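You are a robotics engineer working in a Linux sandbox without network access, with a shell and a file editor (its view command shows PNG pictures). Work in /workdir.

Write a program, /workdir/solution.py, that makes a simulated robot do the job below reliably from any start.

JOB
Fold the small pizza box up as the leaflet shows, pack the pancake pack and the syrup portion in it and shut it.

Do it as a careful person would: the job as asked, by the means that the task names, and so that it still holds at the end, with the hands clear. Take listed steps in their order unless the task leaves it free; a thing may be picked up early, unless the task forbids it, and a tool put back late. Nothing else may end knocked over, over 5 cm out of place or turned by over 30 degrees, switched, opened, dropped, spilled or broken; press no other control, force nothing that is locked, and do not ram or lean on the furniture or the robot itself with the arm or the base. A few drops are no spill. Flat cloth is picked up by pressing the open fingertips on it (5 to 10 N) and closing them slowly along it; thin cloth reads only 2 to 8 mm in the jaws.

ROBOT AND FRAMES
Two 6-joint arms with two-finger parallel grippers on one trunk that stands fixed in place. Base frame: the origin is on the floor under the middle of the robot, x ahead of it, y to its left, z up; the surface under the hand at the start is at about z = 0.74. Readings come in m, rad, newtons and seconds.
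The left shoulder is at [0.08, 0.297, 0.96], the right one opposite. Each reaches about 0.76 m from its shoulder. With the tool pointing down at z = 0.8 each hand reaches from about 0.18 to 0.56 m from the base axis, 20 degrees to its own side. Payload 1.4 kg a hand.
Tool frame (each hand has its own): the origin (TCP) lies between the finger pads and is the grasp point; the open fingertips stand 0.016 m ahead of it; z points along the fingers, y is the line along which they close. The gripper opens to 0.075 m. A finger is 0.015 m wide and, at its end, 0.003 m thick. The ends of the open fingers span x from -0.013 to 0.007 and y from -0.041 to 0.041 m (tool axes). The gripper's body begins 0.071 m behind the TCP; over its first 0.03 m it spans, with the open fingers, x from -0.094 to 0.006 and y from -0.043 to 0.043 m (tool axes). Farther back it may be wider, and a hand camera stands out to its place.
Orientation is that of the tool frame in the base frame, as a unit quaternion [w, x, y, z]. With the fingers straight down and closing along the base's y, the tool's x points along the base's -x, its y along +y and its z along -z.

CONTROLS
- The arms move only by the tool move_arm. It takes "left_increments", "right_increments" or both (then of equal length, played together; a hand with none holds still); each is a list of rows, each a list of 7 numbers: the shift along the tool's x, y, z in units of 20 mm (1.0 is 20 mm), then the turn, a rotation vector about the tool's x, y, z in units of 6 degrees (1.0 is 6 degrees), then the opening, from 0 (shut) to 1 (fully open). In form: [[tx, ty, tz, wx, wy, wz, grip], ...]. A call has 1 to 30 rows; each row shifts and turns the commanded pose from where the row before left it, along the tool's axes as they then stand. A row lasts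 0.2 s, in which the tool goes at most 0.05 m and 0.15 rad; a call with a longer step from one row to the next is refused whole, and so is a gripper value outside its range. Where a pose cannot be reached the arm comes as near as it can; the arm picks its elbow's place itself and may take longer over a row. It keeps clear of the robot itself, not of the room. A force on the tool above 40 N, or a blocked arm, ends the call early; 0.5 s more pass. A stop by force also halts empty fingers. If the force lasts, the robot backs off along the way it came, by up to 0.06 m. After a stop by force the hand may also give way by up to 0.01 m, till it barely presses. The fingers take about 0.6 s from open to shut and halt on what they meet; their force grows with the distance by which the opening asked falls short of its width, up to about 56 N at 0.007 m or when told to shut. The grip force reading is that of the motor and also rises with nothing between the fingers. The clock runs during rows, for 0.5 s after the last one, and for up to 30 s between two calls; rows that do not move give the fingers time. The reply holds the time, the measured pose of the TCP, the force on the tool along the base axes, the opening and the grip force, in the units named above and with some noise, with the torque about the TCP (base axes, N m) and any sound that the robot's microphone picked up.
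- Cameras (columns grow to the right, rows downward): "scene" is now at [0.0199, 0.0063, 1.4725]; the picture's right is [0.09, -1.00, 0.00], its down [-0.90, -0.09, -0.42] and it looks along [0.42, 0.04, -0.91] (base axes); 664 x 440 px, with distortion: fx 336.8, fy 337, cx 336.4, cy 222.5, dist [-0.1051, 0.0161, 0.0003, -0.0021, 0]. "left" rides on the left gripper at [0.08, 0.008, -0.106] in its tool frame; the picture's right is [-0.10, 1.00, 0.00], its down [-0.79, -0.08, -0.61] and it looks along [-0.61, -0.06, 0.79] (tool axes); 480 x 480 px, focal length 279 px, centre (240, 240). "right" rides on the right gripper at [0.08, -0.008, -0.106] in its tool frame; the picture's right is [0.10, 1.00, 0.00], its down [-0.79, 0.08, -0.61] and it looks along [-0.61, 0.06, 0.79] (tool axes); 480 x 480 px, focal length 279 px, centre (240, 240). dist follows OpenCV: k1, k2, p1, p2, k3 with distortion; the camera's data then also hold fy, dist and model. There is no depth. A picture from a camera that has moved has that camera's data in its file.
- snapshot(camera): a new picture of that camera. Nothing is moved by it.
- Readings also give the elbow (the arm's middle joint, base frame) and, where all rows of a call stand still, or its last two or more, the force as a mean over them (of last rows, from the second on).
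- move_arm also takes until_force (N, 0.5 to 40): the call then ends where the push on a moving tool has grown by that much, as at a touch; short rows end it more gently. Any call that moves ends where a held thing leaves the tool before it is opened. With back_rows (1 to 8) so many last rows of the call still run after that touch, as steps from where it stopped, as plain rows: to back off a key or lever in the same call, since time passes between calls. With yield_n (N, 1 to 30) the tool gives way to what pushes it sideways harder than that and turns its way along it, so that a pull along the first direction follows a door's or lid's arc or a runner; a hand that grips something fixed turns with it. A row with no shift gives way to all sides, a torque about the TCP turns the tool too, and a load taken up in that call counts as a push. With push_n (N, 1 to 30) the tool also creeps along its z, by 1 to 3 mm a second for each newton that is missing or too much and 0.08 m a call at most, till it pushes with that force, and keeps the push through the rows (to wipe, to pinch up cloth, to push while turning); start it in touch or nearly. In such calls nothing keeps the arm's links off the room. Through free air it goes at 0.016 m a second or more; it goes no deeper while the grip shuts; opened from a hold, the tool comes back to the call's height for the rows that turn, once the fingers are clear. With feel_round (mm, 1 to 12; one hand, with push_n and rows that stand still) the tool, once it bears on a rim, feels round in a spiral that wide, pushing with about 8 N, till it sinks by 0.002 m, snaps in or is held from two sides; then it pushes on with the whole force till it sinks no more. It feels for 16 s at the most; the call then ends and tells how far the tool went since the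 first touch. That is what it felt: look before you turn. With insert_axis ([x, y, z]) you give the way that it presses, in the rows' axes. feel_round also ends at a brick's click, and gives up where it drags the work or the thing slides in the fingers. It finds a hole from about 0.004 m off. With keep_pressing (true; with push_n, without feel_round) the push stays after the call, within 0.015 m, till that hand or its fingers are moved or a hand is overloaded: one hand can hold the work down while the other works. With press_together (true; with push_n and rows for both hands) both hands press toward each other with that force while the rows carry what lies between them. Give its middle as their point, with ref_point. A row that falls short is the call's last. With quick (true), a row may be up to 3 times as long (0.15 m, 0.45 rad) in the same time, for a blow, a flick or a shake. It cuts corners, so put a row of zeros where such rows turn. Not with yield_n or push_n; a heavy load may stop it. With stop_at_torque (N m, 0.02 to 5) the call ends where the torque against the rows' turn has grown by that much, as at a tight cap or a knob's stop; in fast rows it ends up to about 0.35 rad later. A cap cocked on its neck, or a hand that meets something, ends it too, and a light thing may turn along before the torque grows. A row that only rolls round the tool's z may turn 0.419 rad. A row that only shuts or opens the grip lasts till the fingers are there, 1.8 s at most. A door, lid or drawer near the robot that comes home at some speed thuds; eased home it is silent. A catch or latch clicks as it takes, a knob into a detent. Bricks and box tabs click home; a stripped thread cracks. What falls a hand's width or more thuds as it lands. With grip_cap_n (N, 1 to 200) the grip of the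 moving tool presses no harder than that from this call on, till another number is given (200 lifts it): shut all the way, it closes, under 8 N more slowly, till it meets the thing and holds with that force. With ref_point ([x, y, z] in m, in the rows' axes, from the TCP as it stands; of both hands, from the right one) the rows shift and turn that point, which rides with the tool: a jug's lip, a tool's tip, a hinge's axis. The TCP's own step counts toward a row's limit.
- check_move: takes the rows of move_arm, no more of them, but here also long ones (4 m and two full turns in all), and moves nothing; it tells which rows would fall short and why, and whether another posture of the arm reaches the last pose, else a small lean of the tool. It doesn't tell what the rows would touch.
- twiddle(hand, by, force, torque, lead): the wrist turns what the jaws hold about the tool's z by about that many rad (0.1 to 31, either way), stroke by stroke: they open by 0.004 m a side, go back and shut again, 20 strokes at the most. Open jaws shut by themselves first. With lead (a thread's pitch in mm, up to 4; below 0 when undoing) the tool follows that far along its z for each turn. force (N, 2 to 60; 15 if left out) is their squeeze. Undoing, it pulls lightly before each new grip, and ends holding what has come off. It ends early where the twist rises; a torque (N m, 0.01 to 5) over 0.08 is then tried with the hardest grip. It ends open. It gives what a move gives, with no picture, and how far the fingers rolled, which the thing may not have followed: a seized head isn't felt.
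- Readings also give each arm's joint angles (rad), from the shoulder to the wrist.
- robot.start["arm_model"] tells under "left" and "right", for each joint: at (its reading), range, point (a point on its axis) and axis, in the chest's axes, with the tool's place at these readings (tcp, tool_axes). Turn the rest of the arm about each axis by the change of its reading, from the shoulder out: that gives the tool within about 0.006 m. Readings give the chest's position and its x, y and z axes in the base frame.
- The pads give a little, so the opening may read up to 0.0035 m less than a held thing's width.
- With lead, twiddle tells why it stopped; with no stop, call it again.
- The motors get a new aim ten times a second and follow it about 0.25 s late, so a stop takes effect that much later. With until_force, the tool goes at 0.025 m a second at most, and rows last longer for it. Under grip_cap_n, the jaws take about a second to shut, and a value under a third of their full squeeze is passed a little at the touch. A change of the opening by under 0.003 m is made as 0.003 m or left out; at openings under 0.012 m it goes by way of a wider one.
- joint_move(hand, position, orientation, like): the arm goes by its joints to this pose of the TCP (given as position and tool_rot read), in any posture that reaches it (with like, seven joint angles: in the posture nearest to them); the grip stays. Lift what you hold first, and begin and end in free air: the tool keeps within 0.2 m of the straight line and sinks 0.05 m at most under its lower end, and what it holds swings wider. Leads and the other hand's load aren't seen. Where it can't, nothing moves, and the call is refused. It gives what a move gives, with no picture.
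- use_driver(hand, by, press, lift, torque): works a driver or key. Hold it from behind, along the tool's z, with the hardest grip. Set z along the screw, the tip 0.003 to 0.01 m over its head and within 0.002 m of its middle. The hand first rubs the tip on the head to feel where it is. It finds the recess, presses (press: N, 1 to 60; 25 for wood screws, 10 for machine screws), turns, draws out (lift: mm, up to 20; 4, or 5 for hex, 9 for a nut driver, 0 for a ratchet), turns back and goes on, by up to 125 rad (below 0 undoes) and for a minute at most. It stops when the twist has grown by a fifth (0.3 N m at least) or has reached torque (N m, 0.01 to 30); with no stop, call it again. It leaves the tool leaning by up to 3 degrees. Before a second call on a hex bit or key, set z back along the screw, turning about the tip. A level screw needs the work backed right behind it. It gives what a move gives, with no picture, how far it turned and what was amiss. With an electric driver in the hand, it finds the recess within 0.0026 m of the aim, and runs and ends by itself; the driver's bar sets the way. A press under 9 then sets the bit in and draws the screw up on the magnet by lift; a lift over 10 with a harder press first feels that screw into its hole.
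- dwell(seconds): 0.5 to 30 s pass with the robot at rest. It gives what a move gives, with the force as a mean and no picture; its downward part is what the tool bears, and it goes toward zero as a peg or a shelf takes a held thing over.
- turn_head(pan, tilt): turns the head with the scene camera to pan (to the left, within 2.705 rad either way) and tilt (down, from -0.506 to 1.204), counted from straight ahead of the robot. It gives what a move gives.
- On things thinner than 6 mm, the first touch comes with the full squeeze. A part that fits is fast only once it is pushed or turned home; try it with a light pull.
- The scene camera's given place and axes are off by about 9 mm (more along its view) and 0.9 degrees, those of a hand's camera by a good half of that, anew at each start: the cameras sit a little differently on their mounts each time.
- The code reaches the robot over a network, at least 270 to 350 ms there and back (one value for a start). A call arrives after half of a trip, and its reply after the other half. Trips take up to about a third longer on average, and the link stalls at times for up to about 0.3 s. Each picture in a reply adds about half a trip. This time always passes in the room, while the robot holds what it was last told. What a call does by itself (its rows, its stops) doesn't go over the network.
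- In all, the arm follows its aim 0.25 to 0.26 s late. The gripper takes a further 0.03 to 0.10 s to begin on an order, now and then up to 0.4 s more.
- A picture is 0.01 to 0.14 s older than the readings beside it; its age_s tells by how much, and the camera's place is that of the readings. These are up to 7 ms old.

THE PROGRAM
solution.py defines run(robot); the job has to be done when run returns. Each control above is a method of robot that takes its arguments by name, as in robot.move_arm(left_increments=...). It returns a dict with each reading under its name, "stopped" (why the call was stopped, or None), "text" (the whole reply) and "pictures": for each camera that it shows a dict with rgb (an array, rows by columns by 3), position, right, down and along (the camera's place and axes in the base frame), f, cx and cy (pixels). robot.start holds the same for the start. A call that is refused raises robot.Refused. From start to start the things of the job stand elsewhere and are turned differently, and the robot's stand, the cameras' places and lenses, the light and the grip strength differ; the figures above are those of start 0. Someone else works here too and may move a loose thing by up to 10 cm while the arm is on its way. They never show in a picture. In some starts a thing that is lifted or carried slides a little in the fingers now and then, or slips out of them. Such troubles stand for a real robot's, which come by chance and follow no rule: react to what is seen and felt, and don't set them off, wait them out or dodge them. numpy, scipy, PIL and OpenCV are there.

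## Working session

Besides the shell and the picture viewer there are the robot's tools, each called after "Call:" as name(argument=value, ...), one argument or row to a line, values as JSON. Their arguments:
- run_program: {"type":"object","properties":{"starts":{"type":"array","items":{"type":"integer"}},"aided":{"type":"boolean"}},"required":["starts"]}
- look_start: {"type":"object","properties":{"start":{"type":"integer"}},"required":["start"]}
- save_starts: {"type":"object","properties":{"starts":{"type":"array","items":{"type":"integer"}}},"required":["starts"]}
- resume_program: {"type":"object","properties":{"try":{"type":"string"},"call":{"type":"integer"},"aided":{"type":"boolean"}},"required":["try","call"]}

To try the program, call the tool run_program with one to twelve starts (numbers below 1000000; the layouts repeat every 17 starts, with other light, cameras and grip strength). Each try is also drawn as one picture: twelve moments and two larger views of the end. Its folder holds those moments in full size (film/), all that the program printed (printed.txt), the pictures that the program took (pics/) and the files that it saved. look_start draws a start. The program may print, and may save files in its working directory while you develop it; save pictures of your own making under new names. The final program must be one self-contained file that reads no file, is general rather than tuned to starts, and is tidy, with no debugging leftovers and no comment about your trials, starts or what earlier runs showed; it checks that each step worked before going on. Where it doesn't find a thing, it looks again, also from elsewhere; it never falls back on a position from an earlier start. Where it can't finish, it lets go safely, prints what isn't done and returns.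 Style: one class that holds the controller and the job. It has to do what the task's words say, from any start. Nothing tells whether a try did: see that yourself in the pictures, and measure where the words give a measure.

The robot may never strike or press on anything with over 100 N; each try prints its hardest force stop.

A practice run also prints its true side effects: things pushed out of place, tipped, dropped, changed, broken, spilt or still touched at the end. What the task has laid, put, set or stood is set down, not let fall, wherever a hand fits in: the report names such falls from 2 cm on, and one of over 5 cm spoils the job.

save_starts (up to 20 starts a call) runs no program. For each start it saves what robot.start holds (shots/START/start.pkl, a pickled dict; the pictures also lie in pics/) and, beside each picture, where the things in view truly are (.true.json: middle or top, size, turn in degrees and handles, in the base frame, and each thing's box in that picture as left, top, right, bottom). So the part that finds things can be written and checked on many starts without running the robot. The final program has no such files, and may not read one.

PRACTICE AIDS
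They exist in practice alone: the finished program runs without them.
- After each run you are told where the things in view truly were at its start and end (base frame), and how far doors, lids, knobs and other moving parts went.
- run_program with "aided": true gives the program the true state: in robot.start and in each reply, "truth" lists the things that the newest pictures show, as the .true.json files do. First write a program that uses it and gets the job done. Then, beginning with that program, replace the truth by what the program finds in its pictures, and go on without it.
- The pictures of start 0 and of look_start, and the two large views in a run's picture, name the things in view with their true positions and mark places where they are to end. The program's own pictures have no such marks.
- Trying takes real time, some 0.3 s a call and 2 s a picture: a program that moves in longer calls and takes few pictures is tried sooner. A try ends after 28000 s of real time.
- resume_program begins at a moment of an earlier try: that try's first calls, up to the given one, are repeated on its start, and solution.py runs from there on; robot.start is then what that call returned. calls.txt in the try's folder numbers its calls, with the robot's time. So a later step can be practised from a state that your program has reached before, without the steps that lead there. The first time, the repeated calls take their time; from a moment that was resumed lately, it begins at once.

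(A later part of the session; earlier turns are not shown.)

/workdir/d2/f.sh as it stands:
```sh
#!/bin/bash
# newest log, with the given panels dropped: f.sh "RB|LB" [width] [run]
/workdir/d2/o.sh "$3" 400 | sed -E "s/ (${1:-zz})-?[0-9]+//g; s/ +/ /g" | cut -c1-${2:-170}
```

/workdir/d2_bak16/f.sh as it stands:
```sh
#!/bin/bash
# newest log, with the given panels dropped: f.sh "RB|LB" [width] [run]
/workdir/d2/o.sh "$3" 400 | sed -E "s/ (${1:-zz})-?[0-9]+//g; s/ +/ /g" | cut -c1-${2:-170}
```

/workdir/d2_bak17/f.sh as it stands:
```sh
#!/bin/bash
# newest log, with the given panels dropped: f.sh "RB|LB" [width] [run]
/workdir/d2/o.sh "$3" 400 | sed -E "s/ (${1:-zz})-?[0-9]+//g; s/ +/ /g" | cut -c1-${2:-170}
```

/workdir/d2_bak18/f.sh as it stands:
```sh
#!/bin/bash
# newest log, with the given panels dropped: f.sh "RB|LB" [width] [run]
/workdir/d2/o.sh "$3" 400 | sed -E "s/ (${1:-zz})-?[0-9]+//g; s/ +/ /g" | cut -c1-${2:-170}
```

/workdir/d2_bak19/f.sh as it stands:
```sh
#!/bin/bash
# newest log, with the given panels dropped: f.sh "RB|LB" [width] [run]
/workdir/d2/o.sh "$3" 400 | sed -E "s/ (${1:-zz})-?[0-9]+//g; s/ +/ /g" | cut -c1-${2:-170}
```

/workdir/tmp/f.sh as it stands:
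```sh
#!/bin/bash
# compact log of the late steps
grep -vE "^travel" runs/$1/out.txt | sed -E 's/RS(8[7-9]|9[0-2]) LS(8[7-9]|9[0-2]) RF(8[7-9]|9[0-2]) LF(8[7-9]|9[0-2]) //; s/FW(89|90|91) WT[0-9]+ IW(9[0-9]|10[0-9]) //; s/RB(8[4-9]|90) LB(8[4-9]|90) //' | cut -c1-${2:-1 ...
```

```bash
cd /workdir; wc -l d2/*.py; cat d2/g_job.py
```

```text
   147 d2/a_geom.py
    81 d2/b_path.py
    13 d2/blk.py
    48 d2/c_card.py
   305 d2/c_vision.py
   282 d2/c_ways.py
   222 d2/d_ctl.py
     3 d2/e1.py
     3 d2/e2.py
     5 d2/e3.py
    11 d2/e4.py
   225 d2/e_see.py
   152 d2/f_plan.py
   527 d2/g_job.py
    13 d2/lg.py
    11 d2/m.py
    18 d2/ovl.py
    98 d2/y_dev.py
    22 d2/zoff.py
  2186 total

    # ---- The steps of the leaflet

    def holding(self, hand, y, press, away=15):
        """A hold on the card's middle line, the hand leaning toward its own end of the box."""
        lean, headings = (away, (160, 190, 130)) if hand == self.front else (-away, (215, 190, 240))
        return Way(hand, lambda *R: [pin(vec(0, y, 3), turn(X, lean) @ down(*R), press)], [(h, p) for p in (18, 8, 26) for h in headings])

    def ready(self, work, hold=None):
        """Makes room for some work, and sets the other hand's hold or parks that hand."""
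        self.place((work, hold))
        self.park(work[0].hand if hold else self.other(work[0].hand))
        if hold:
            self.move(hold.hand, self.approach(hold, self.room_for(work)[1])[0], tag="hold")

    def take(self, hand, path, cap=200):
        """Ends a path with card between the jaws."""
        self.move(hand, path, cap, "take")
        self.check_grip(hand)

    def check_grip(self, hand):
        if self.width(hand) < 0.8:
            raise Mishap("the card is not in the jaws")

    def slope(self, names):
        return max(0, sum(self.angle[name] for name in names))

    def prising(self, hand, names, out, length, spots):
        return Way(hand, lambda crease, R0: prise(crease, out, length, R0, min(20, self.slope(names)), self.inset, NIPS[self.nip][1]), spots)

    def prise_up(self, way, names, enough):
        """Bends a panel that lies flat till it stays high enough for a finger to get under its edge."""
        for k in range(5):
            before = self.slope(names)
            plant, roll, leave = self.approach(way._replace(options=way.options[2 * k:] + way.options[:2 * k]))
            self.move(way.hand, plant, NIPS[self.nip][0], "plant")
            span = self.width(way.hand)
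            if span > 35:
                self.move(way.hand, roll[:12], NIPS[self.nip][0], "roll12")
            caught = self.width(way.hand) > max(35, span - 16)
            self.move(way.hand, roll[12:] + leave if caught else leave[2 * (span <= 35):], 16, "roll")
            self.see(**{names[0]: self.angle[names[0]] + 12 * caught})
            self.inset = INSET if span > 35 else max(13, self.inset - 3)
            self.nip = 0 if self.slope(names) > before + 4 else (self.nip + 1) % len(NIPS)
            if self.slope(names) > enough:
                return
        raise Mishap("an edge won't rise")

    def either(self, job):
        """Makes ready for a job of one manoeuvre with whichever hand has more room for it, and gives that manoeuvre."""
        jobs = [job(hand) for hand in (self.back, self.front)]
        self.place(*jobs)
        work, _ = max(jobs, key=lambda job: min(20, self.room_for(*job)[0]))
        self.park(self.other(work[0].hand))
        return work[0]

    def side_job(self, name, hand, stage):
        out = X if name == "RS" else -X

        def fold(crease, R0):
            take, radius = clamp(crease, out, 51, R0, np.clip(self.angle[name], 16, 66), 20)
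            return take, swing(crease, out, radius, R0, 70, 138, 80), [step(width=36, rows=3), step(by=60 * Z)]

        end = 1 if hand == self.back else -1
        spots = [(81.5 * out + y * end * Y, down(-90 * end, lean)) for y in (0, 35, -35, 62, -62) for lean in (20, 28, 12)]
        return [self.prising(hand, [name], out, 51, spots) if stage == "lift" else Way(hand, fold, spots)], None

    def fold_side(self):
        room = lambda name: max(self.room_for(*self.side_job(name, hand, "fold"))[0] for hand in HANDS)
        name = max((name for name in ("RS", "LS") if self.angle[name] < 60), key=lambda name: (self.angle[name] > 15, min(12, room(name))))
        if self.angle[name] < 16:
            self.prise_up(self.either(lambda hand: self.side_job(name, hand, "lift")), [name], 16)
        way = self.either(lambda hand: self.side_job(name, hand, "fold"))
        take, fold, leave = self.approach(way)
        self.take(way.hand, take)
        self.move(way.hand, fold[:len(fold) // 2 + 2], tag="fold")
        self.move(way.hand, fold[len(fold) // 2 + 2:] + leave)
        self.see(**{name: 76})

    def ear(self, name, tops=(135, 125, 105, 85), start=None):
        side, end = 1 if name[0] == "R" else -1, 1 if name[1] == "B" else -1

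        def make(top, lean, flip):
            up, inward = hinge(side * X, min(84, self.angle[name[0] + "S"] + 3))
            foot = vec(81.5 * side, 83.2 * end, 1.5) + 24 * up
            return twist(foot, up, end * Y, inward, 38, 25, flip, lean, self.angle[name] if start is None else start, top, 60)

        return Way(self.back if end > 0 else self.front, make, product(tops, (0, 15, -15), (1, -1)))

    def ear_job(self, names):
        hold = self.holding(self.front, -170, 12) if names[0][1] == "B" else self.holding(self.back, 170, 12)
        return [self.ear(name, *more) for name in names for more in (([85], 0), ([130], 42))], hold

    def fold_ears(self, names):
        work, hold = self.ear_job(names)
        if self.locked:
            self.grip_tray(work)
        else:
            self.ready(work, hold)
        for name in names + names:
            if self.angle[name] < 64:
                way = self.ear(name) if self.angle[name] < 30 else self.ear(name, (135, 125))
                take, fold, leave = self.approach(way)
                self.take(way.hand, take)
                self.move(way.hand, fold, tag="twist")
                self.move(way.hand, leave)
                self.see(**{name: 60})
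        if self.locked:
            self.free_tray()
        else:
            self.move(hold.hand, UNPIN)

    def front_ways(self):
        def make(crease, R0):
            take, reach = clamp(crease, -Y, 52, R0, np.clip(self.slope(("IW", "WT")), 17, 55), 30)
            rise = [step(on_front(wall, bend, reach - 3.4), turn(-X, wall + bend - 90) @ R0, M=-100 * X, F=hinge(-Y, wall)[1], rows=1)
                    for wall, bend in between((0, 60), (92, 25))] + [step(M=-100 * X, F=2 * Y, rows=3)]
            return take, rise, [step(on_front(60, 30, reach - 3.4), R0, rows=6), step(width=50, rows=3), step(by=45 * Z)]

        spots = [(vec(0, -141, 0), down(180, pitch)) for pitch in (15, 22, 8)]
        return Way(self.front, make, spots), self.prising(self.front, ("IW", "WT"), -Y, 52, spots), self.holding(self.back, 72, 18, 25)

    def raise_front(self):
        way, lift, hold = self.front_ways()
        if self.slope(("IW", "WT")) < 16:
            self.ready([lift, way])
            self.prise_up(lift, ("IW", "WT"), 16)
        self.ready([way], hold)
        take, rise, leave = self.approach(way)
        self.take(way.hand, take)
        self.move(way.hand, rise, tag="rise")
        self.move(way.hand, leave)
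        self.move(hold.hand, UNPIN)
        self.see(FW=44, IW=20)

    def rolling(self):
        def steady(lean):
            return [side_grip("LS", self.angle["LS"], 50, lean)[0] + [on_side("LS", 90, 50, lean, F=-3 * Z, rows=3), step(F=-9 * Z, rows=2)]]

        def make(lean):
            bend = self.slope(("IW", "WT"))
            return roll_over(self.angle["FW"], bend, self.angle["RS"]) if bend < 65 else roll_again(self.angle["FW"], lean)

        return [Way(self.front, make, product((5, 15)))], Way(self.back, steady, product((25, 18, 32)))

    def seating(self, y=-83):
        return Way(self.back, lambda heading, x: [pin(vec(x, y, 55), down(heading, 8, 27), 8), [step(F=-22 * Z)]], product((245, 232, 220), (-55, -40)))

    def seat_tabs(self):
        """The back hand presses on the pinched wall's top while the jaws drag the tabs over their slots, and ease to let them sink."""
        clicks, shift = self.clicks, -2
        self.approach(self.seating())
        for _ in range(4):
            x, y, _ = self.tip(self.front)
            self.move(self.front, [dict(self.tray, p=vec(x, y, 12))], TRAY_GRIP)
            touch, press = self.approach(self.seating(y + shift))
            self.move(self.back, touch, tag="seat")
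            if self.tip(self.back)[2] > 45:
                self.move(self.back, press + [step(F=-26 * Z)], tag="seat")
                for cap in (14, 25, 40):
                    if self.clicks == clicks:
                        self.move(self.front, [step(width=15, rows=3), step(width=0, rows=6)], cap, tag="nip")
                    if self.clicks == clicks:
                        self.move(self.front, [step(width=15, rows=4)], cap, tag="ease")
            shift += np.clip(4 + self.tip(self.front)[1] - self.tip(self.back)[1], -4, 4)
            self.move(self.back, UNPIN)
            if self.clicks > clicks:
                return True
        return False

    def lock_front(self):
        if self.angle["FW"] < 32:
            self.raise_front()
        if self.angle["FW"] < 32:
            raise Mishap("the front wall stays down")
        (way,), hold = job = self.rolling()
        self.ready(*job)
        self.check_grip(hold.hand)
        self.angle.update(LS=90, LF=85)
        push, over, pinch = self.approach(way)
        self.move(way.hand, push, tag="push")
        self.move(way.hand, over[:-2], tag="over")
        self.move(way.hand, over[-2:], tag="over")
        self.take(way.hand, pinch)
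        self.move(hold.hand, [step(rows=2), step(width=30, rows=3), step(by=60 * Z)])
        self.tray = pinch[0]
        self.angle.update(LOCKED, WT=68, IW=112)
        self.see()
        self.place(([self.seating()], self.tray_hold()))
        clicked = self.seat_tabs()
        self.free_tray()
        self.angle.update(LOCKED if clicked else FRONT_SHAPES[2])
        self.see(**{name: self.angle[name] for name in ("FW", "RB", "LB")})
        self.locked = self.angle["FW"] > 80
        if self.locked:
            self.angle.update(LOCKED)

    def tray_hold(self):
        """The front hand's grip on the front wall: the one that it has, else a new one."""
        if self.tray:
            return Way(self.front, lambda _: [[self.tray], []], [(None,)])
        return Way(self.front, lambda pitch: [tray_grip(pitch)], product((15, 25, 5)))

    def grip_tray(self, work):
        """The front hand holds the tray from now on, where there is room for the other hand's work."""
        if not self.tray:
            self.park(self.back)
            path, = self.approach(self.tray_hold())
            self.take(self.front, path, TRAY_GRIP)
            self.tray = dict(path[0], **path[1], width=0)
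        self.place((work, self.tray_hold()))

    def free_tray(self):
        if self.tray:
            self.tray = None
            self.move(self.front, [step(width=40, rows=3), step(by=(66 - self.tip(self.front)[2]) * Z), step(by=vec(0, -25, 25))])

    def back_ways(self):
        def make(crease, R0):
            take, reach = clamp(crease, Y, 42.3, R0, np.clip(self.angle["FL"], 19, 55), 32)
            return take, *lift_lid(R0, reach + 8)

        spots = [(vec(0, 300.7, 0), down(180, pitch)) for pitch in (20, 28, 12)]
        return Way(self.back, make, spots), self.prising(self.back, ["FL"], Y, 42.3, spots), Way(self.front, tuck, product((32, 26, 38)))

    def lift_back(self):
        """One hand lifts the lid by its flap while the other keeps the back ears in and the tray down."""
        way, lift, ears = self.back_ways()
        if self.angle["FL"] < 18:
            self.ready([lift, way])
            self.prise_up(lift, ["FL"], 18)
        self.place(([way], ears))
        self.park(self.front)
        take, rise, _ = self.approach(way)
        self.take(way.hand, take)
        self.angle.update(FL=54)
        self.move(ears.hand, self.approach(ears, self.rows(way.hand, rise))[0], tag="tuck")
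        reach = np.linalg.norm((self.tip(way.hand) - vec(0, 300.7, 1.5))[1:])
        rise, leave = lift_lid(turn(X, 32) @ take[0]["R"], np.clip(reach, 15, 40))
        self.move(way.hand, rise[:len(rise) * 2 // 3], tag="first")
        self.move(way.hand, rise[len(rise) * 2 // 3:], tag="first")
        self.move(way.hand, leave)
        self.move(ears.hand, UNTUCK)
        self.angle.update(RB=82, LB=82)
        self.see(BW=26, LID=5, FL=10)

    def shoving(self):
        return Way(self.back, lambda pitch: shove(pitch, self.angle["BW"], self.angle["LID"]), product((20, 28, 12)))

    def raise_back(self):
        """Pushes the back wall upright, so that the lid stays well off the table."""
        if self.slope(("BW", "LID")) < 16 and self.angle["RW"] < 30:
            self.lift_back()
        if self.angle["BW"] < 8 or self.slope(("BW", "LID")) < 12:
            raise Mishap("the back wall stays down")
        way = self.shoving()
        self.grip_tray([way])
        push, ease = self.approach(way)
        self.move(self.front, [step(F=-6 * Z)])
        self.move(self.back, push, tag="shove")
        self.move(self.back, ease)
        self.see(BW=40, LID=self.angle["LID"])

    def wing(self, name):
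        def make(end, lean, flip):
            out, (p, up, inward) = X if name == "RW" else -X, on_lid(self.angle["BW"], self.angle["LID"], 118)
            return twist(p + 77.2 * out, up, out, inward, 26, 30, flip, lean, self.angle[name], end, 130)

        return Way(self.back, make, product((138, 128), (30, 22) if name == "RW" else (20, 10, 30, 0), (1, -1)))

    def flap(self):
        return Way(self.back, lambda end, pitch: bend_flap(self.angle["BW"], self.angle["LID"], self.angle["FL"], pitch, end), product((125, 115, 105), (35, 45, 25)))

    def fold_flap(self, name, way, rest):
        self.grip_tray([way])
        take, fold, leave = self.approach(way)
        self.take(way.hand, take)
        self.move(way.hand, fold, tag="fold")
        self.move(way.hand, leave)
        self.see(**{name: rest})

    def berth(self, name):
        """A place in the box for a thing, clear of what is in there already."""
        room = lambda p: min([32] + [self.off_thing(other, self.box[0] + self.box[1] @ p) for other in self.packed])
        return max([BERTHS[name][0]] + [vec(x, y, 0) for x in (40, -40) for y in (-32, 42)], key=room)

    def fetching(self, name, hand):
        size, goal = SIZES[name], self.berth(name)

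        def make(pitch, swing, facing):
            origin, axes = self.things[name]
            along = axes[:, 0] @ self.box[1]
            return fetch((origin - self.box[0]) @ self.box[1] + 6 * Z, np.degrees(np.arctan2(along[1], along[0])) + swing, goal + 9 * Z, facing, pitch, size[1])

        def backs_clear(pitch, _, facing):
            """The fingers' sloping backs have to pass the top of the wall behind them."""
            return pitch + np.degrees(np.arctan2(44, 78 + goal @ turn(Z, facing)[:, 0])) < 45

        options = product((0, 10, -10, 20, -20), range(0, 360, 180 if size[0] > size[1] else 45), BERTHS[name][1])
        return Way(hand, make, [option for option in options if backs_clear(*option)])

    def putting(self, name):
        way = self.fetching(name, "left" if self.things[name][0][1] > 0 else "right")
        return Way(way.hand, lambda *option: way.make(*option)[2:], [option for option in way.options if option[1] == 0], 0)

    def pack(self, name):
        self.place(([self.putting(other) for other in self.things] + list(self.closing_ways()), None))
        self.park(*HANDS)
        self.find(name, self.see())
        if name in self.packed:
            return
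        self.wanted = name
        way = max((self.fetching(name, hand) for hand in HANDS), key=lambda way: self.choose(way)[0] + 5 * (way.hand == self.putting(name).hand))
        hand, cramped = way.hand, lambda option: -min(12, self.clearance(hand, self.rows(hand, way.make(*option)[0][:2])).min())
        self.park(self.other(hand))
        take, lift, put, leave = self.approach(way._replace(options=sorted(way.options, key=cramped)))
        back = self.rows(hand, [dict(take[0], width=0)] + take[1:3])
        self.move(hand, take, SOFT_GRIP, "take")
        try:
            self.carry(hand, lift)
            self.travel(hand, put[0], cap=SOFT_GRIP)
            self.see()
            self.carry(hand, put)
            if self.tip(hand)[2] > 19:
                raise Mishap(f"the {name} won't go down")
        except Mishap:
            if self.laden(hand):
                self.play({hand: self.route(hand, self.aim[hand], back[0]) + back}, SOFT_GRIP)
            raise
        self.move(hand, leave, SOFT_GRIP, "leave")
        self.wanted = None
        del self.things[name]
        self.find(name, self.see())

    def carry(self, hand, path):
        if not self.laden(hand):
            raise Mishap(f"the {self.wanted} is not in the jaws")
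        self.move(hand, path, SOFT_GRIP, "carry")

    def closing_ways(self):
        return (Way(self.back, lambda dip: far_cradle(self.angle["BW"], self.angle["LID"], dip), product((39, 49, 29)), 1),
                Way(self.front, near_cradle, product((74, 84, 64)), 0),
                Way(self.front, lambda pitch: shut(np.clip(self.slope(("BW", "LID")) - 90, 45, 72), pitch), product((15, 25, 5)), 0),
                Way(self.back, backstop, product((36, 30)), 0))

    def together(self, back, front, tag, check=True):
        self.move(self.back, back, tag=tag, **{self.front: front})
        if check and any((np.abs(self.pose(hand)[0] - self.aim[hand][0]) > (18, 18, 12)).any() for hand in HANDS):
            raise Mishap("the lid has caught")

    def lower_lid(self):
        if self.slope(("BW", "LID")) < 22 or self.angle["BW"] < self.angle["LID"] - 12:
            self.raise_back()
        far, near, *_ = work = self.closing_ways()
        self.grip_tray(list(work))
        rise = self.approach(far)[0]
        self.jolted = True
        self.move(self.front, [step(F=-6 * Z)])
        self.move(self.back, rise, tag="rise")
        self.free_tray()
        self.angle.update(RB=88, LB=88)
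        self.see(BW=85, LID=AJAR + 5)
        reach, *others = self.approach(near)
        steering = Way(far.hand, lambda dip: far.make(dip)[1:], far.options)
        room, option, _ = self.choose(steering)
        if self.angle["BW"] < 60 or room < -12:
            raise Mishap("the back wall won't stand")
        self.move(self.front, reach, tag="near")
        for i, (back, front) in enumerate(zip(steering.make(*option), others)):
            self.together(back, front, "wings", i)
        self.see(BW=87, LID=65, RW=86, LW=86)

    def check_wings(self):
        if not self.wings_in():
            raise Mishap("a wing is outside")

    def wings_in(self):
        return self.angle["BW"] > 76 and self.angle["LID"] > 44 and min(self.angle["RW"], self.angle["LW"]) > 77

    def shut_lid(self):
        *_, way, stop = self.closing_ways()
        reach, *mine = self.approach(stop)
        self.check_wings()
        self.move(self.back, reach, tag="stop")
        reach, *others = self.approach(way)
        self.check_wings()
        self.move(self.front, reach, tag="lip")
        for back, front in zip(mine, others):
            self.together(back, front, "shut")
        self.angle.update(BW=89)
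        self.see(LID=85, FL=90)

    def flap_in(self):
        return self.slope(("BW", "LID")) > 165 and self.slope(("BW", "LID", "FL")) > 250

    def lid_low(self):
        """Whether the lid is too low for the flap to swing in over the front wall."""
        return self.wings_in() and self.slope(("BW", "LID")) > 157

    def lift_again(self, end):
        """Opens a lid that has stuck with a wing or the flap outside."""
        way = Way(self.front, lambda pitch: reopen(self.angle["BW"], self.angle["LID"], self.angle["FL"], end, pitch), product((15, 30, 0)))
        self.ready([way])
        self.move(self.front, self.approach(way)[0], tag="reopen")
        self.see(LID=end, **{name: self.angle[name] for name in ["BW", "FL"] + ["RW", "LW"] * (end < 50)})

    def repack(self):
        """Packs again what has slid to where the flap or a wing would land on it."""
        self.park(*HANDS)
        for name in SIZES:
            self.find(name, self.see())
            if name in self.things:
                self.pack(name)

    def close(self):
        """Steers the wings and the flap in, and presses on the lid's edge till the fingertips meet the front wall beside it."""
        if not self.wings_in():
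            if self.angle["BW"] > 70 and self.angle["LID"] > 42:
                self.lift_again(20)
            if self.jolted:
                self.repack()
            self.lower_lid()
        self.check_wings()
        if not self.flap_in():
            if self.lid_low():
                self.lift_again(60)
            self.shut_lid()
        if not self.flap_in():
            raise Mishap("the flap is outside")
        self.park(self.back)
        way = Way(self.front, lambda pitch: [pin(vec(0, -74, 56), down(-90, pitch), 11)], product((0, -8, 8)))
        self.move(self.front, self.approach(way)[0], tag="press")
        if self.tip(self.front)[2] > 59:
            raise Mishap("the lid won't go home")
        self.move(self.front, [step(F=-20 * Z)], tag="press")
        self.move(self.front, UNPIN)
        self.park(self.front)
        self.see(0.8, LID=89, FL=90)
        self.shut = self.flap_in() and self.slope(("BW", "LID")) > 173

    # ---- The whole job

    def let_go(self):
        """Opens the jaws and takes the hands away. One of them may have to wait for the other."""
        self.tray = self.wanted = None
        near = [hand for hand in HANDS if self.clearance(hand, [self.aim[hand]])[0] < 40]
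        for hand in near:
            ways = [sample(self.aim[hand], [step(rows=2), step(width=max(40, self.width(hand) + 8), rows=3), step(by=shift, speed=15)], ROOM)
                    for shift in (50 * Z, 45 * Z - 25 * X, 45 * Z + 25 * X, -45 * self.aim[hand][1][:, 2])]
            self.play({hand: max(ways, key=lambda rows: min(0, self.margin({hand: rows})))})
        if near and self.calibrated:
            with contextlib.suppress(Mishap):
                self.review(0.85)
        for hand in HANDS * 3:
            with contextlib.suppress(Mishap):
                self.park(hand)

    def review(self, least):
        self.see(least, **{name: self.angle[name] for name in self.bent()})

    def take_stock(self):
        """Looks at all that may have moved, from more sides while the picture isn't clear."""
        for hand, way in [(None, None), *product(HANDS, VIEWPOINTS[:2])]:
            with contextlib.suppress(Mishap):
                if not hand or self.visit(hand, [self.box[0] + self.box[1] @ vec(0, y, 40) for y in (30, -40, 100)], way):
                    self.review(0.62 if hand else 0.75)
                    return
        raise Unfinished("the box is not to be seen")

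    def attempt(self, what, done, act, *arguments):
        """Does a step till it is seen to be done."""
        self.note("==", what, self.ncall)
        for _ in range(5):
            if done():
                return
            try:
                act(*arguments)
            except Mishap as mishap:
                print(f"{what}: {mishap}")
                self.note("MISHAP", mishap)
                self.let_go()
                if self.calibrated:
                    self.take_stock()
        if not done():
            raise Unfinished(what + " failed again and again")

    def prepare(self):
        """Finds all things, and calibrates the arms on the blank, provided that it has lain still meanwhile."""
        views = [self.survey()]
        origin = self.box[0]
        for name in SIZES:
            self.find(name, views)
        views += self.tour("left") + self.tour("right")
        self.survey()
        if np.linalg.norm(self.box[0] - origin) < 5:
            self.calibrate(views)
            self.calibrated = True
            self.see()

    def steps(self):
        past = lambda limit, *names: lambda: min(self.angle[name] for name in names) > limit
        return [("finding the things", lambda: self.calibrated, self.prepare),
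                ("folding the first side up", lambda: past(60, "RS")() or past(60, "LS")(), self.fold_side),
                ("folding the second side up", past(60, "RS", "LS"), self.fold_side),
                ("folding the front ears in", past(62, "RF", "LF"), self.fold_ears, ["RF", "LF"]),
                ("folding the back ears in", past(62, "RB", "LB"), self.fold_ears, ["RB", "LB"]),
                ("locking the front wall", lambda: self.locked, self.lock_front),
                ("keeping the back ears in", past(50, "RB", "LB"), self.fold_ears, ["RB", "LB"]),
                ("raising the back wall", lambda: self.slope(("BW", "LID")) > 32 and self.angle["BW"] > 28, self.raise_back),
                ("folding the first wing", past(55, "RW"), lambda: self.fold_flap("RW", self.wing("RW"), 72)),
                ("folding the second wing", past(55, "LW"), lambda: self.fold_flap("LW", self.wing("LW"), 72)),
                ("folding the flap", past(45, "FL"), lambda: self.fold_flap("FL", self.flap(), 60)),
                *[("packing the " + name, lambda name=name: name in self.packed, self.pack, name) for name in SIZES],
                ("shutting the lid", lambda: self.shut, self.close)]

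    def run(self):
        steps = self.steps()
        try:
            self.let_go()
            while steps:
                self.attempt(*steps[0])
                del steps[0]
            print("The box is folded, packed and shut.")
        except (Unfinished, self.robot.Refused) as trouble:
            print(f"Stopped: {trouble}. Not done: {', '.join(what for what, *_ in steps)}.")
        finally:
            self.let_go()
```

```bash
cd /workdir; tmp/f.sh 133_start35 200 | awk '/== shutting/{p=1} p' | head -60; echo; tmp/f.sh 133_start49 200 | awk '/== shutting/{p=1} p' | head -40
```

```text
  # == shutting the lid 407
take[412] l[0 -83 31] e[0 0 1] F[0 0 0] w9/27 | box[357 58] y159 BW26 RW66 LW64 FL57  
  # choose 1
rise[419] r[-63 35 173] e[-2 0 3] F[-3 -1 0] w75/0 | box[357 59] y158 BW88 LID20 RW66 LW64 FL57  
   see[423] box[357 59] y159 BW88 LID20 RW66 LW64 FL57 sh0.97 ERR LID+5
near[428] l[68 41 172] e[0 3 1] F[1 -1 -1] w75/0 | box[357 59] y159 BW88 LID20 RW66 LW64 FL57  
wings[429] r[-38 37 172] e[-5 3 2] F[7 0 0] w75/0 l[54 41 173] e[0 1 1] F[-5 0 0] w51/2 | box[359 59] y159 BW89 LID22 RW110 LW110 FL56  
wings[430] r[-33 -22 128] e[0 0 6] F[3 -1 -1] w75/0 l[48 -20 130] e[-6 -2 2] F[-3 0 -1] w51/1 | box[359 62] y158 BW90 LID49 RW116 LW111 FL55  
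wings[431] r[-27 -37 93] e[6 0 3] F[1 -2 -2] w75/0 l[50 -40 97] e[-4 -6 1] F[-2 0 -1] w51/1 | box[354 64] y156 BW90 LID63 RW112 LW112 FL55  
wings[432] r[-78 -19 122] e[2 0 -1] F[-1 -1 2] w75/0 l[85 -16 137] e[2 1 -1] F[0 0 0] w75/0 | box[362 65] y154 BW90 LID75 RW87 LW88 FL55  
   see[435] box[362 65] y154 BW90 LID75 RW87 LW88 FL55 sh0.90 
reopen[440] l[0 -131 108] e[0 2 0] F[-1 -1 0] | box[361 62] y154 BW43 LID34 RW67 LW64 FL55  
   see[442] box[361 62] y154 BW43 LID34 RW67 LW64 FL55 sh0.84 ERR RW+19 LW+21
  # MISHAP a wing is outside
   see[451] box[361 62] y154 BW59 LID43 RW66 LW64 FL55 sh0.96 
   see[454] box[361 62] y154 BW59 LID37 RW66 LW64 FL55 sh0.98 
  # inbox pan [30 12 0] sT0.25 sB0.71 err3
  # inbox syr [-49 10 0] sT0.24 sB0.52 sT0.25 sB0.50 lT0.09 lB0.13 sT0.23 sB0.54 lT0.24 lB0.00 sT0.23 sB0.53 rT0.14 rB0.00 sT0.22 sB0.52 rT0.27 rB0.09 sT0.22 sB0.51 lT0.17 lB0.66 err8
take[479] l[1 -82 28] e[1 1 -2] F[0 0 0] w9/29 | box[361 62] y154 BW48 LID37 RW66 LW64 FL55  
  # choose 0
rise[485] r[-62 34 175] e[-1 -1 4] F[-3 -1 0] w75/0 | box[361 62] y154 BW66 LID48 RW66 LW64 FL55  
   see[489] box[361 62] y154 BW66 LID48 RW66 LW64 FL55 sh0.95 
near[494] l[69 41 171] e[1 3 -1] F[2 0 0] w75/0 | box[361 62] y154 BW66 LID48 RW66 LW64 FL55  
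wings[495] r[-36 35 174] e[-2 2 4] F[5 -1 -1] w75/0 l[51 40 173] e[-3 -1 1] F[-5 0 0] w51/2 | box[355 68] y159 t1 z0.743 BW61 LID56 RW67 LW104 FL56  
wings[496] r[-24 -22 141] e[10 0 19] F[1 -4 -4] w75/0 l[35 -18 146] e[-19 -1 18] F[-1 0 -4] w51/1 r[0 5 1] | box[364 78] y155 BW73 LID60 RW54 LW116 FL56  
  # MISHAP the lid has caught
   see[501] box[353 108] y154 BW72 LID48 RW53 LW72 FL46 sh0.86 ERR BW+6 LID-5 d[-1 7] y0.2 MOVED40
   see[504] box[354 110] y156 BW72 LID36 RW53 LW64 FL48 sh0.91 
  # inbox pan [31 10 0] sT0.25 sB0.73 err3
  # inbox syr [-48 10 0] sT0.24 sB0.53 sT0.24 sB0.21 lT0.13 lB0.73 err6
take[513] l[0 -80 29] e[0 3 -1] F[0 0 0] w9/27 | box[353 108] y155 BW46 LID36 RW53 LW64 FL48  
  # choose 0
rise[519] r[-61 35 175] e[0 0 5] F[-2 -2 0] w75/0 | box[352 108] y155 BW46 LID48 RW53 LW64 FL48  
   see[523] box[352 108] y155 BW66 LID48 RW53 LW64 FL48 sh0.93 ERR RW-5
   see[527] box[353 108] y155 BW66 LID48 RW53 LW64 FL48 sh0.97 ERR RW-5
near[528] l[69 42 172] e[1 3 0] F[0 -1 -2] w75/0 | box[353 108] y155 BW66 LID48 RW54 LW64 FL48  
wings[529] r[-34 36 175] e[-1 2 5] F[3 -2 -1] w75/1 l[49 40 174] e[-5 0 2] F[-3 0 0] w51/2 | box[345 111] y161 t1 z0.742 BW61 LID56 RW67 LW102 FL46  
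wings[530] r[-24 -27 149] e[10 -5 27] F[3 -2 -3] w75/0 r[-3 -1 2] l[30 -19 150] e[-24 -1 22] F[-1 -1 -2] w51/1 r[0 6 1] | box[351 131] y161 BW71 LID59 RW56 LW107 FL40  
  # MISHAP the lid has caught
   see[535] box[342 146] y161 BW72 LID49 RW56 LW68 FL44 sh0.98 ERR  MOVED39
   see[539] box[346 164] y164 BW47 LID36 RW56 LW64 FL44 sh0.98 ERR RW-9 MOVED17
   see[541] box[346 164] y164 BW47 LID36 RW56 LW64 FL44 sh0.98 ERR RW-10
  # inbox pan [32 11 0] sT0.25 sB0.71 lT0.26 lB0.23 err4
   see[543] box[346 164] y164 BW47 LID36 RW56 LW64 FL44 sh0.98 ERR RW-9
  # inbox syr [-48 10 0] sT0.26 sB0.50 lT0.28 lB0.20 sT0.24 sB0.22 lT0.20 lB0.73 err5
   see[549] box[346 164] y164 BW47 LID36 RW56 LW64 FL44 sh0.99 ERR RW-10
  # inbox syr [-48 10 0] sT0.21 sB0.51 lT0.28 lB0.21 sT0.18 sB0.22 lT0.20 lB0.73 err5
   see[555] box[346 164] y164 BW47 LID36 RW56 LW64 FL44 sh0.99 ERR RW-9
take[556] l[2 -81 30] e[2 2 0] F[0 1 0] w9/26 | box[345 162] y164 BW47 LID36 RW56 LW64 FL44  
  # choose -1
   see[560] box[345 162] y164 BW47 LID36 RW56 LW64 FL44 sh0.99 ERR RW-6
rise[562] r[-63 35 175] e[-2 0 5] F[-1 -1 0] w75/0 | box[345 162] y164 BW66 LID48 RW56 LW63 FL44  
   see[566] box[345 162] y164 BW66 LID48 RW56 LW63 FL44 sh0.94 
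near[571] l[69 41 171] e[1 2 0] F[1 -1 0] w75/0 | box[345 162] y164 BW67 LID48 RW56 LW63 FL44  
wings[572] r[-34 36 177] e[0 3 7] F[7 0 -2] w75/0 l[47 41 176] e[-7 1 4] F[-4 0 -1] w51/2 | box[332 161] y174 BW62 LID54 RW67 LW94 FL36  
wings[573] r[-25 -25 156] e[8 -3 34] F[4 -2 -4] w75/0 r[-3 -1 2] l[28 -14 155] e[-26 3 27] F[-4 -2 -4] w51/2 r[1 7 0] | box[334 196] y175 BW68 LID57 RW61 LW93 FL46  
  # MISHAP the lid has caught
   see[578] box[320 203] y176 BW70 LID52 RW59 LW64 FL44 sh0.92 ERR RW-5 MOVED47
   see[582] box[321 210] y176 BW47 LID36 RW59 LW64 FL39 sh0.99 ERR  syr63
   see[584] box[321 210] y176 BW47 LID36 RW59 LW64 FL39 sh0.98 ERR  syr63

  # == shutting the lid 416
take[422] l[1 -82 30] e[1 1 0] F[1 1 0] w9/36 | box[360 117] y169 BW25 RW67 LW64 FL51  
  # choose -4
  tight {'r table': 4}
rise[430] r[-60 32 173] e[1 -3 2] F[-2 -1 0] w75/0 | box[360 117] y169 BW89 LID20 RW67 LW64 FL51  
   see[434] box[360 117] y169 BW89 LID20 RW67 LW64 FL51 sh0.98 
near[439] l[69 40 171] e[1 1 -1] F[-3 0 0] w75/0 | box[360 117] y169 BW89 LID20 RW67 LW64 FL51  
wings[440] r[-31 35 171] e[2 2 1] F[3 0 -1] w75/0 l[50 40 172] e[-4 0 0] F[-3 -1 -1] w51/1 | box[360 118] y169 BW89 LID20 RW116 LW113 FL51  
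wings[441] r[-25 -25 127] e[8 -3 4] F[2 -2 -1] w75/0 l[48 -21 130] e[-6 -4 3] F[-1 -1 0] w51/1 | box[357 122] y168 BW90 LID46 RW115 LW117 FL51  
wings[442] r[-20 -40 90] e[14 -3 1] F[3 2 -2] w75/0 l[55 -40 94] e[1 -6 -2] F[-1 1 1] w51/1 | box[352 123] y167 BW90 LID63 RW112 LW117 FL51  
wings[443] r[-78 -18 118] e[2 1 -5] F[1 1 1] w75/0 l[84 -19 135] e[1 -1 -3] F[0 -1 1] w75/0 | box[364 127] y165 BW90 LID79 RW87 LW88 FL51  
   see[446] box[364 127] y165 BW90 LID79 RW87 LW88 FL51 sh1.00 ERR RW-12
  # MISHAP a wing is outside
   see[449] box[364 127] y165 BW90 LID79 RW87 LW88 FL51 sh1.00 ERR RW-13
   see[452] box[364 127] y165 BW90 LID79 RW87 LW88 FL51 sh1.00 ERR RW-14
reopen[454] l[3 -47 210] e[3 0 0] F[-1 -1 0] | box[364 126] y165 BW45 LID36 RW67 LW65 FL49  
   see[456] box[364 126] y165 BW45 LID36 RW67 LW65 FL49 sh0.95 
  # inbox pan [32 14 0] sT0.25 sB0.70 err3
  # inbox syr [-37 7 0] sT0.25 sB0.56 err1
   see[462] box[364 126] y165 BW45 LID36 RW67 LW65 FL49 sh0.98 ERR FL+5
take[463] l[0 -82 30] e[0 1 0] F[0 0 -1] w9/28 | box[364 126] y165 BW45 LID36 RW67 LW65 FL49  
  # choose -4
rise[469] r[-62 33 173] e[-1 -2 2] F[-1 -1 -1] w75/0 | box[364 126] y165 BW45 LID50 RW66 LW65 FL49  
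   see[473] box[364 126] y165 BW66 LID50 RW66 LW65 FL49 sh0.99 ERR FL+5
near[478] l[68 40 171] e[0 1 0] F[1 0 0] w75/0 | box[364 126] y165 BW65 LID50 RW66 LW65 FL49  
wings[479] r[-31 35 170] e[2 1 0] F[2 -1 -1] w75/0 l[47 38 173] e[-7 -3 1] F[-5 0 0] w51/1 | box[357 128] y170 BW59 LID57 RW67 LW105 FL43  
wings[480] r[-19 -23 142] e[14 -1 20] F[6 0 -3] w75/0 r[-1 -3 2] l[33 -18 147] e[-21 -1 19] F[-4 0 -4] w51/0 r[0 5 1] | box[356 143] y169 BW72 LID60 RW54 LW111 FL37  
  # MISHAP the lid has caught
   see[485] box[347 159] y169 BW71 LID51 RW54 LW74 FL40 sh0.99 ERR  MOVED37
   see[489] box[349 184] y171 BW48 LID38 RW54 LW65 FL39 sh0.98 ERR LW+5 MOVED22
   see[491] box[349 184] y171 BW48 LID38 RW54 LW65 FL39 sh0.98 ERR LW+5
  # inbox pan [31 7 0] sT0.25 sB0.67 lT0.26 lB0.25 err6
   see[493] box[349 184] y171 BW48 LID38 RW54 LW65 FL39 sh0.98 ERR RW-5 LW+5
  # inbox syr [-41 4 0] sT0.24 sB0.55 lT0.23 lB0.20 err5
   see[496] box[349 184] y171 BW48 LID38 RW54 LW65 FL39 sh0.98 ERR RW-8
take[497] l[1 -84 31] e[1 -1 1] F[-1 0 0] w9/25 | box[350 186] y172 BW48 LID38 RW54 LW65 FL39  
  # place 1 -> 20 cost 1 [ 1  0 -2]
slide[498] l[-1 -84 30] e[-1 -1 0] F[-1 0 -2] w9/25 | box[372 186] y156 BW47 LID38 RW54 LW65 FL39  
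   see[500] box[372 186] y156 BW47 LID38 RW54 LW65 FL39 sh0.99 ERR RW-5
  # choose -6
```

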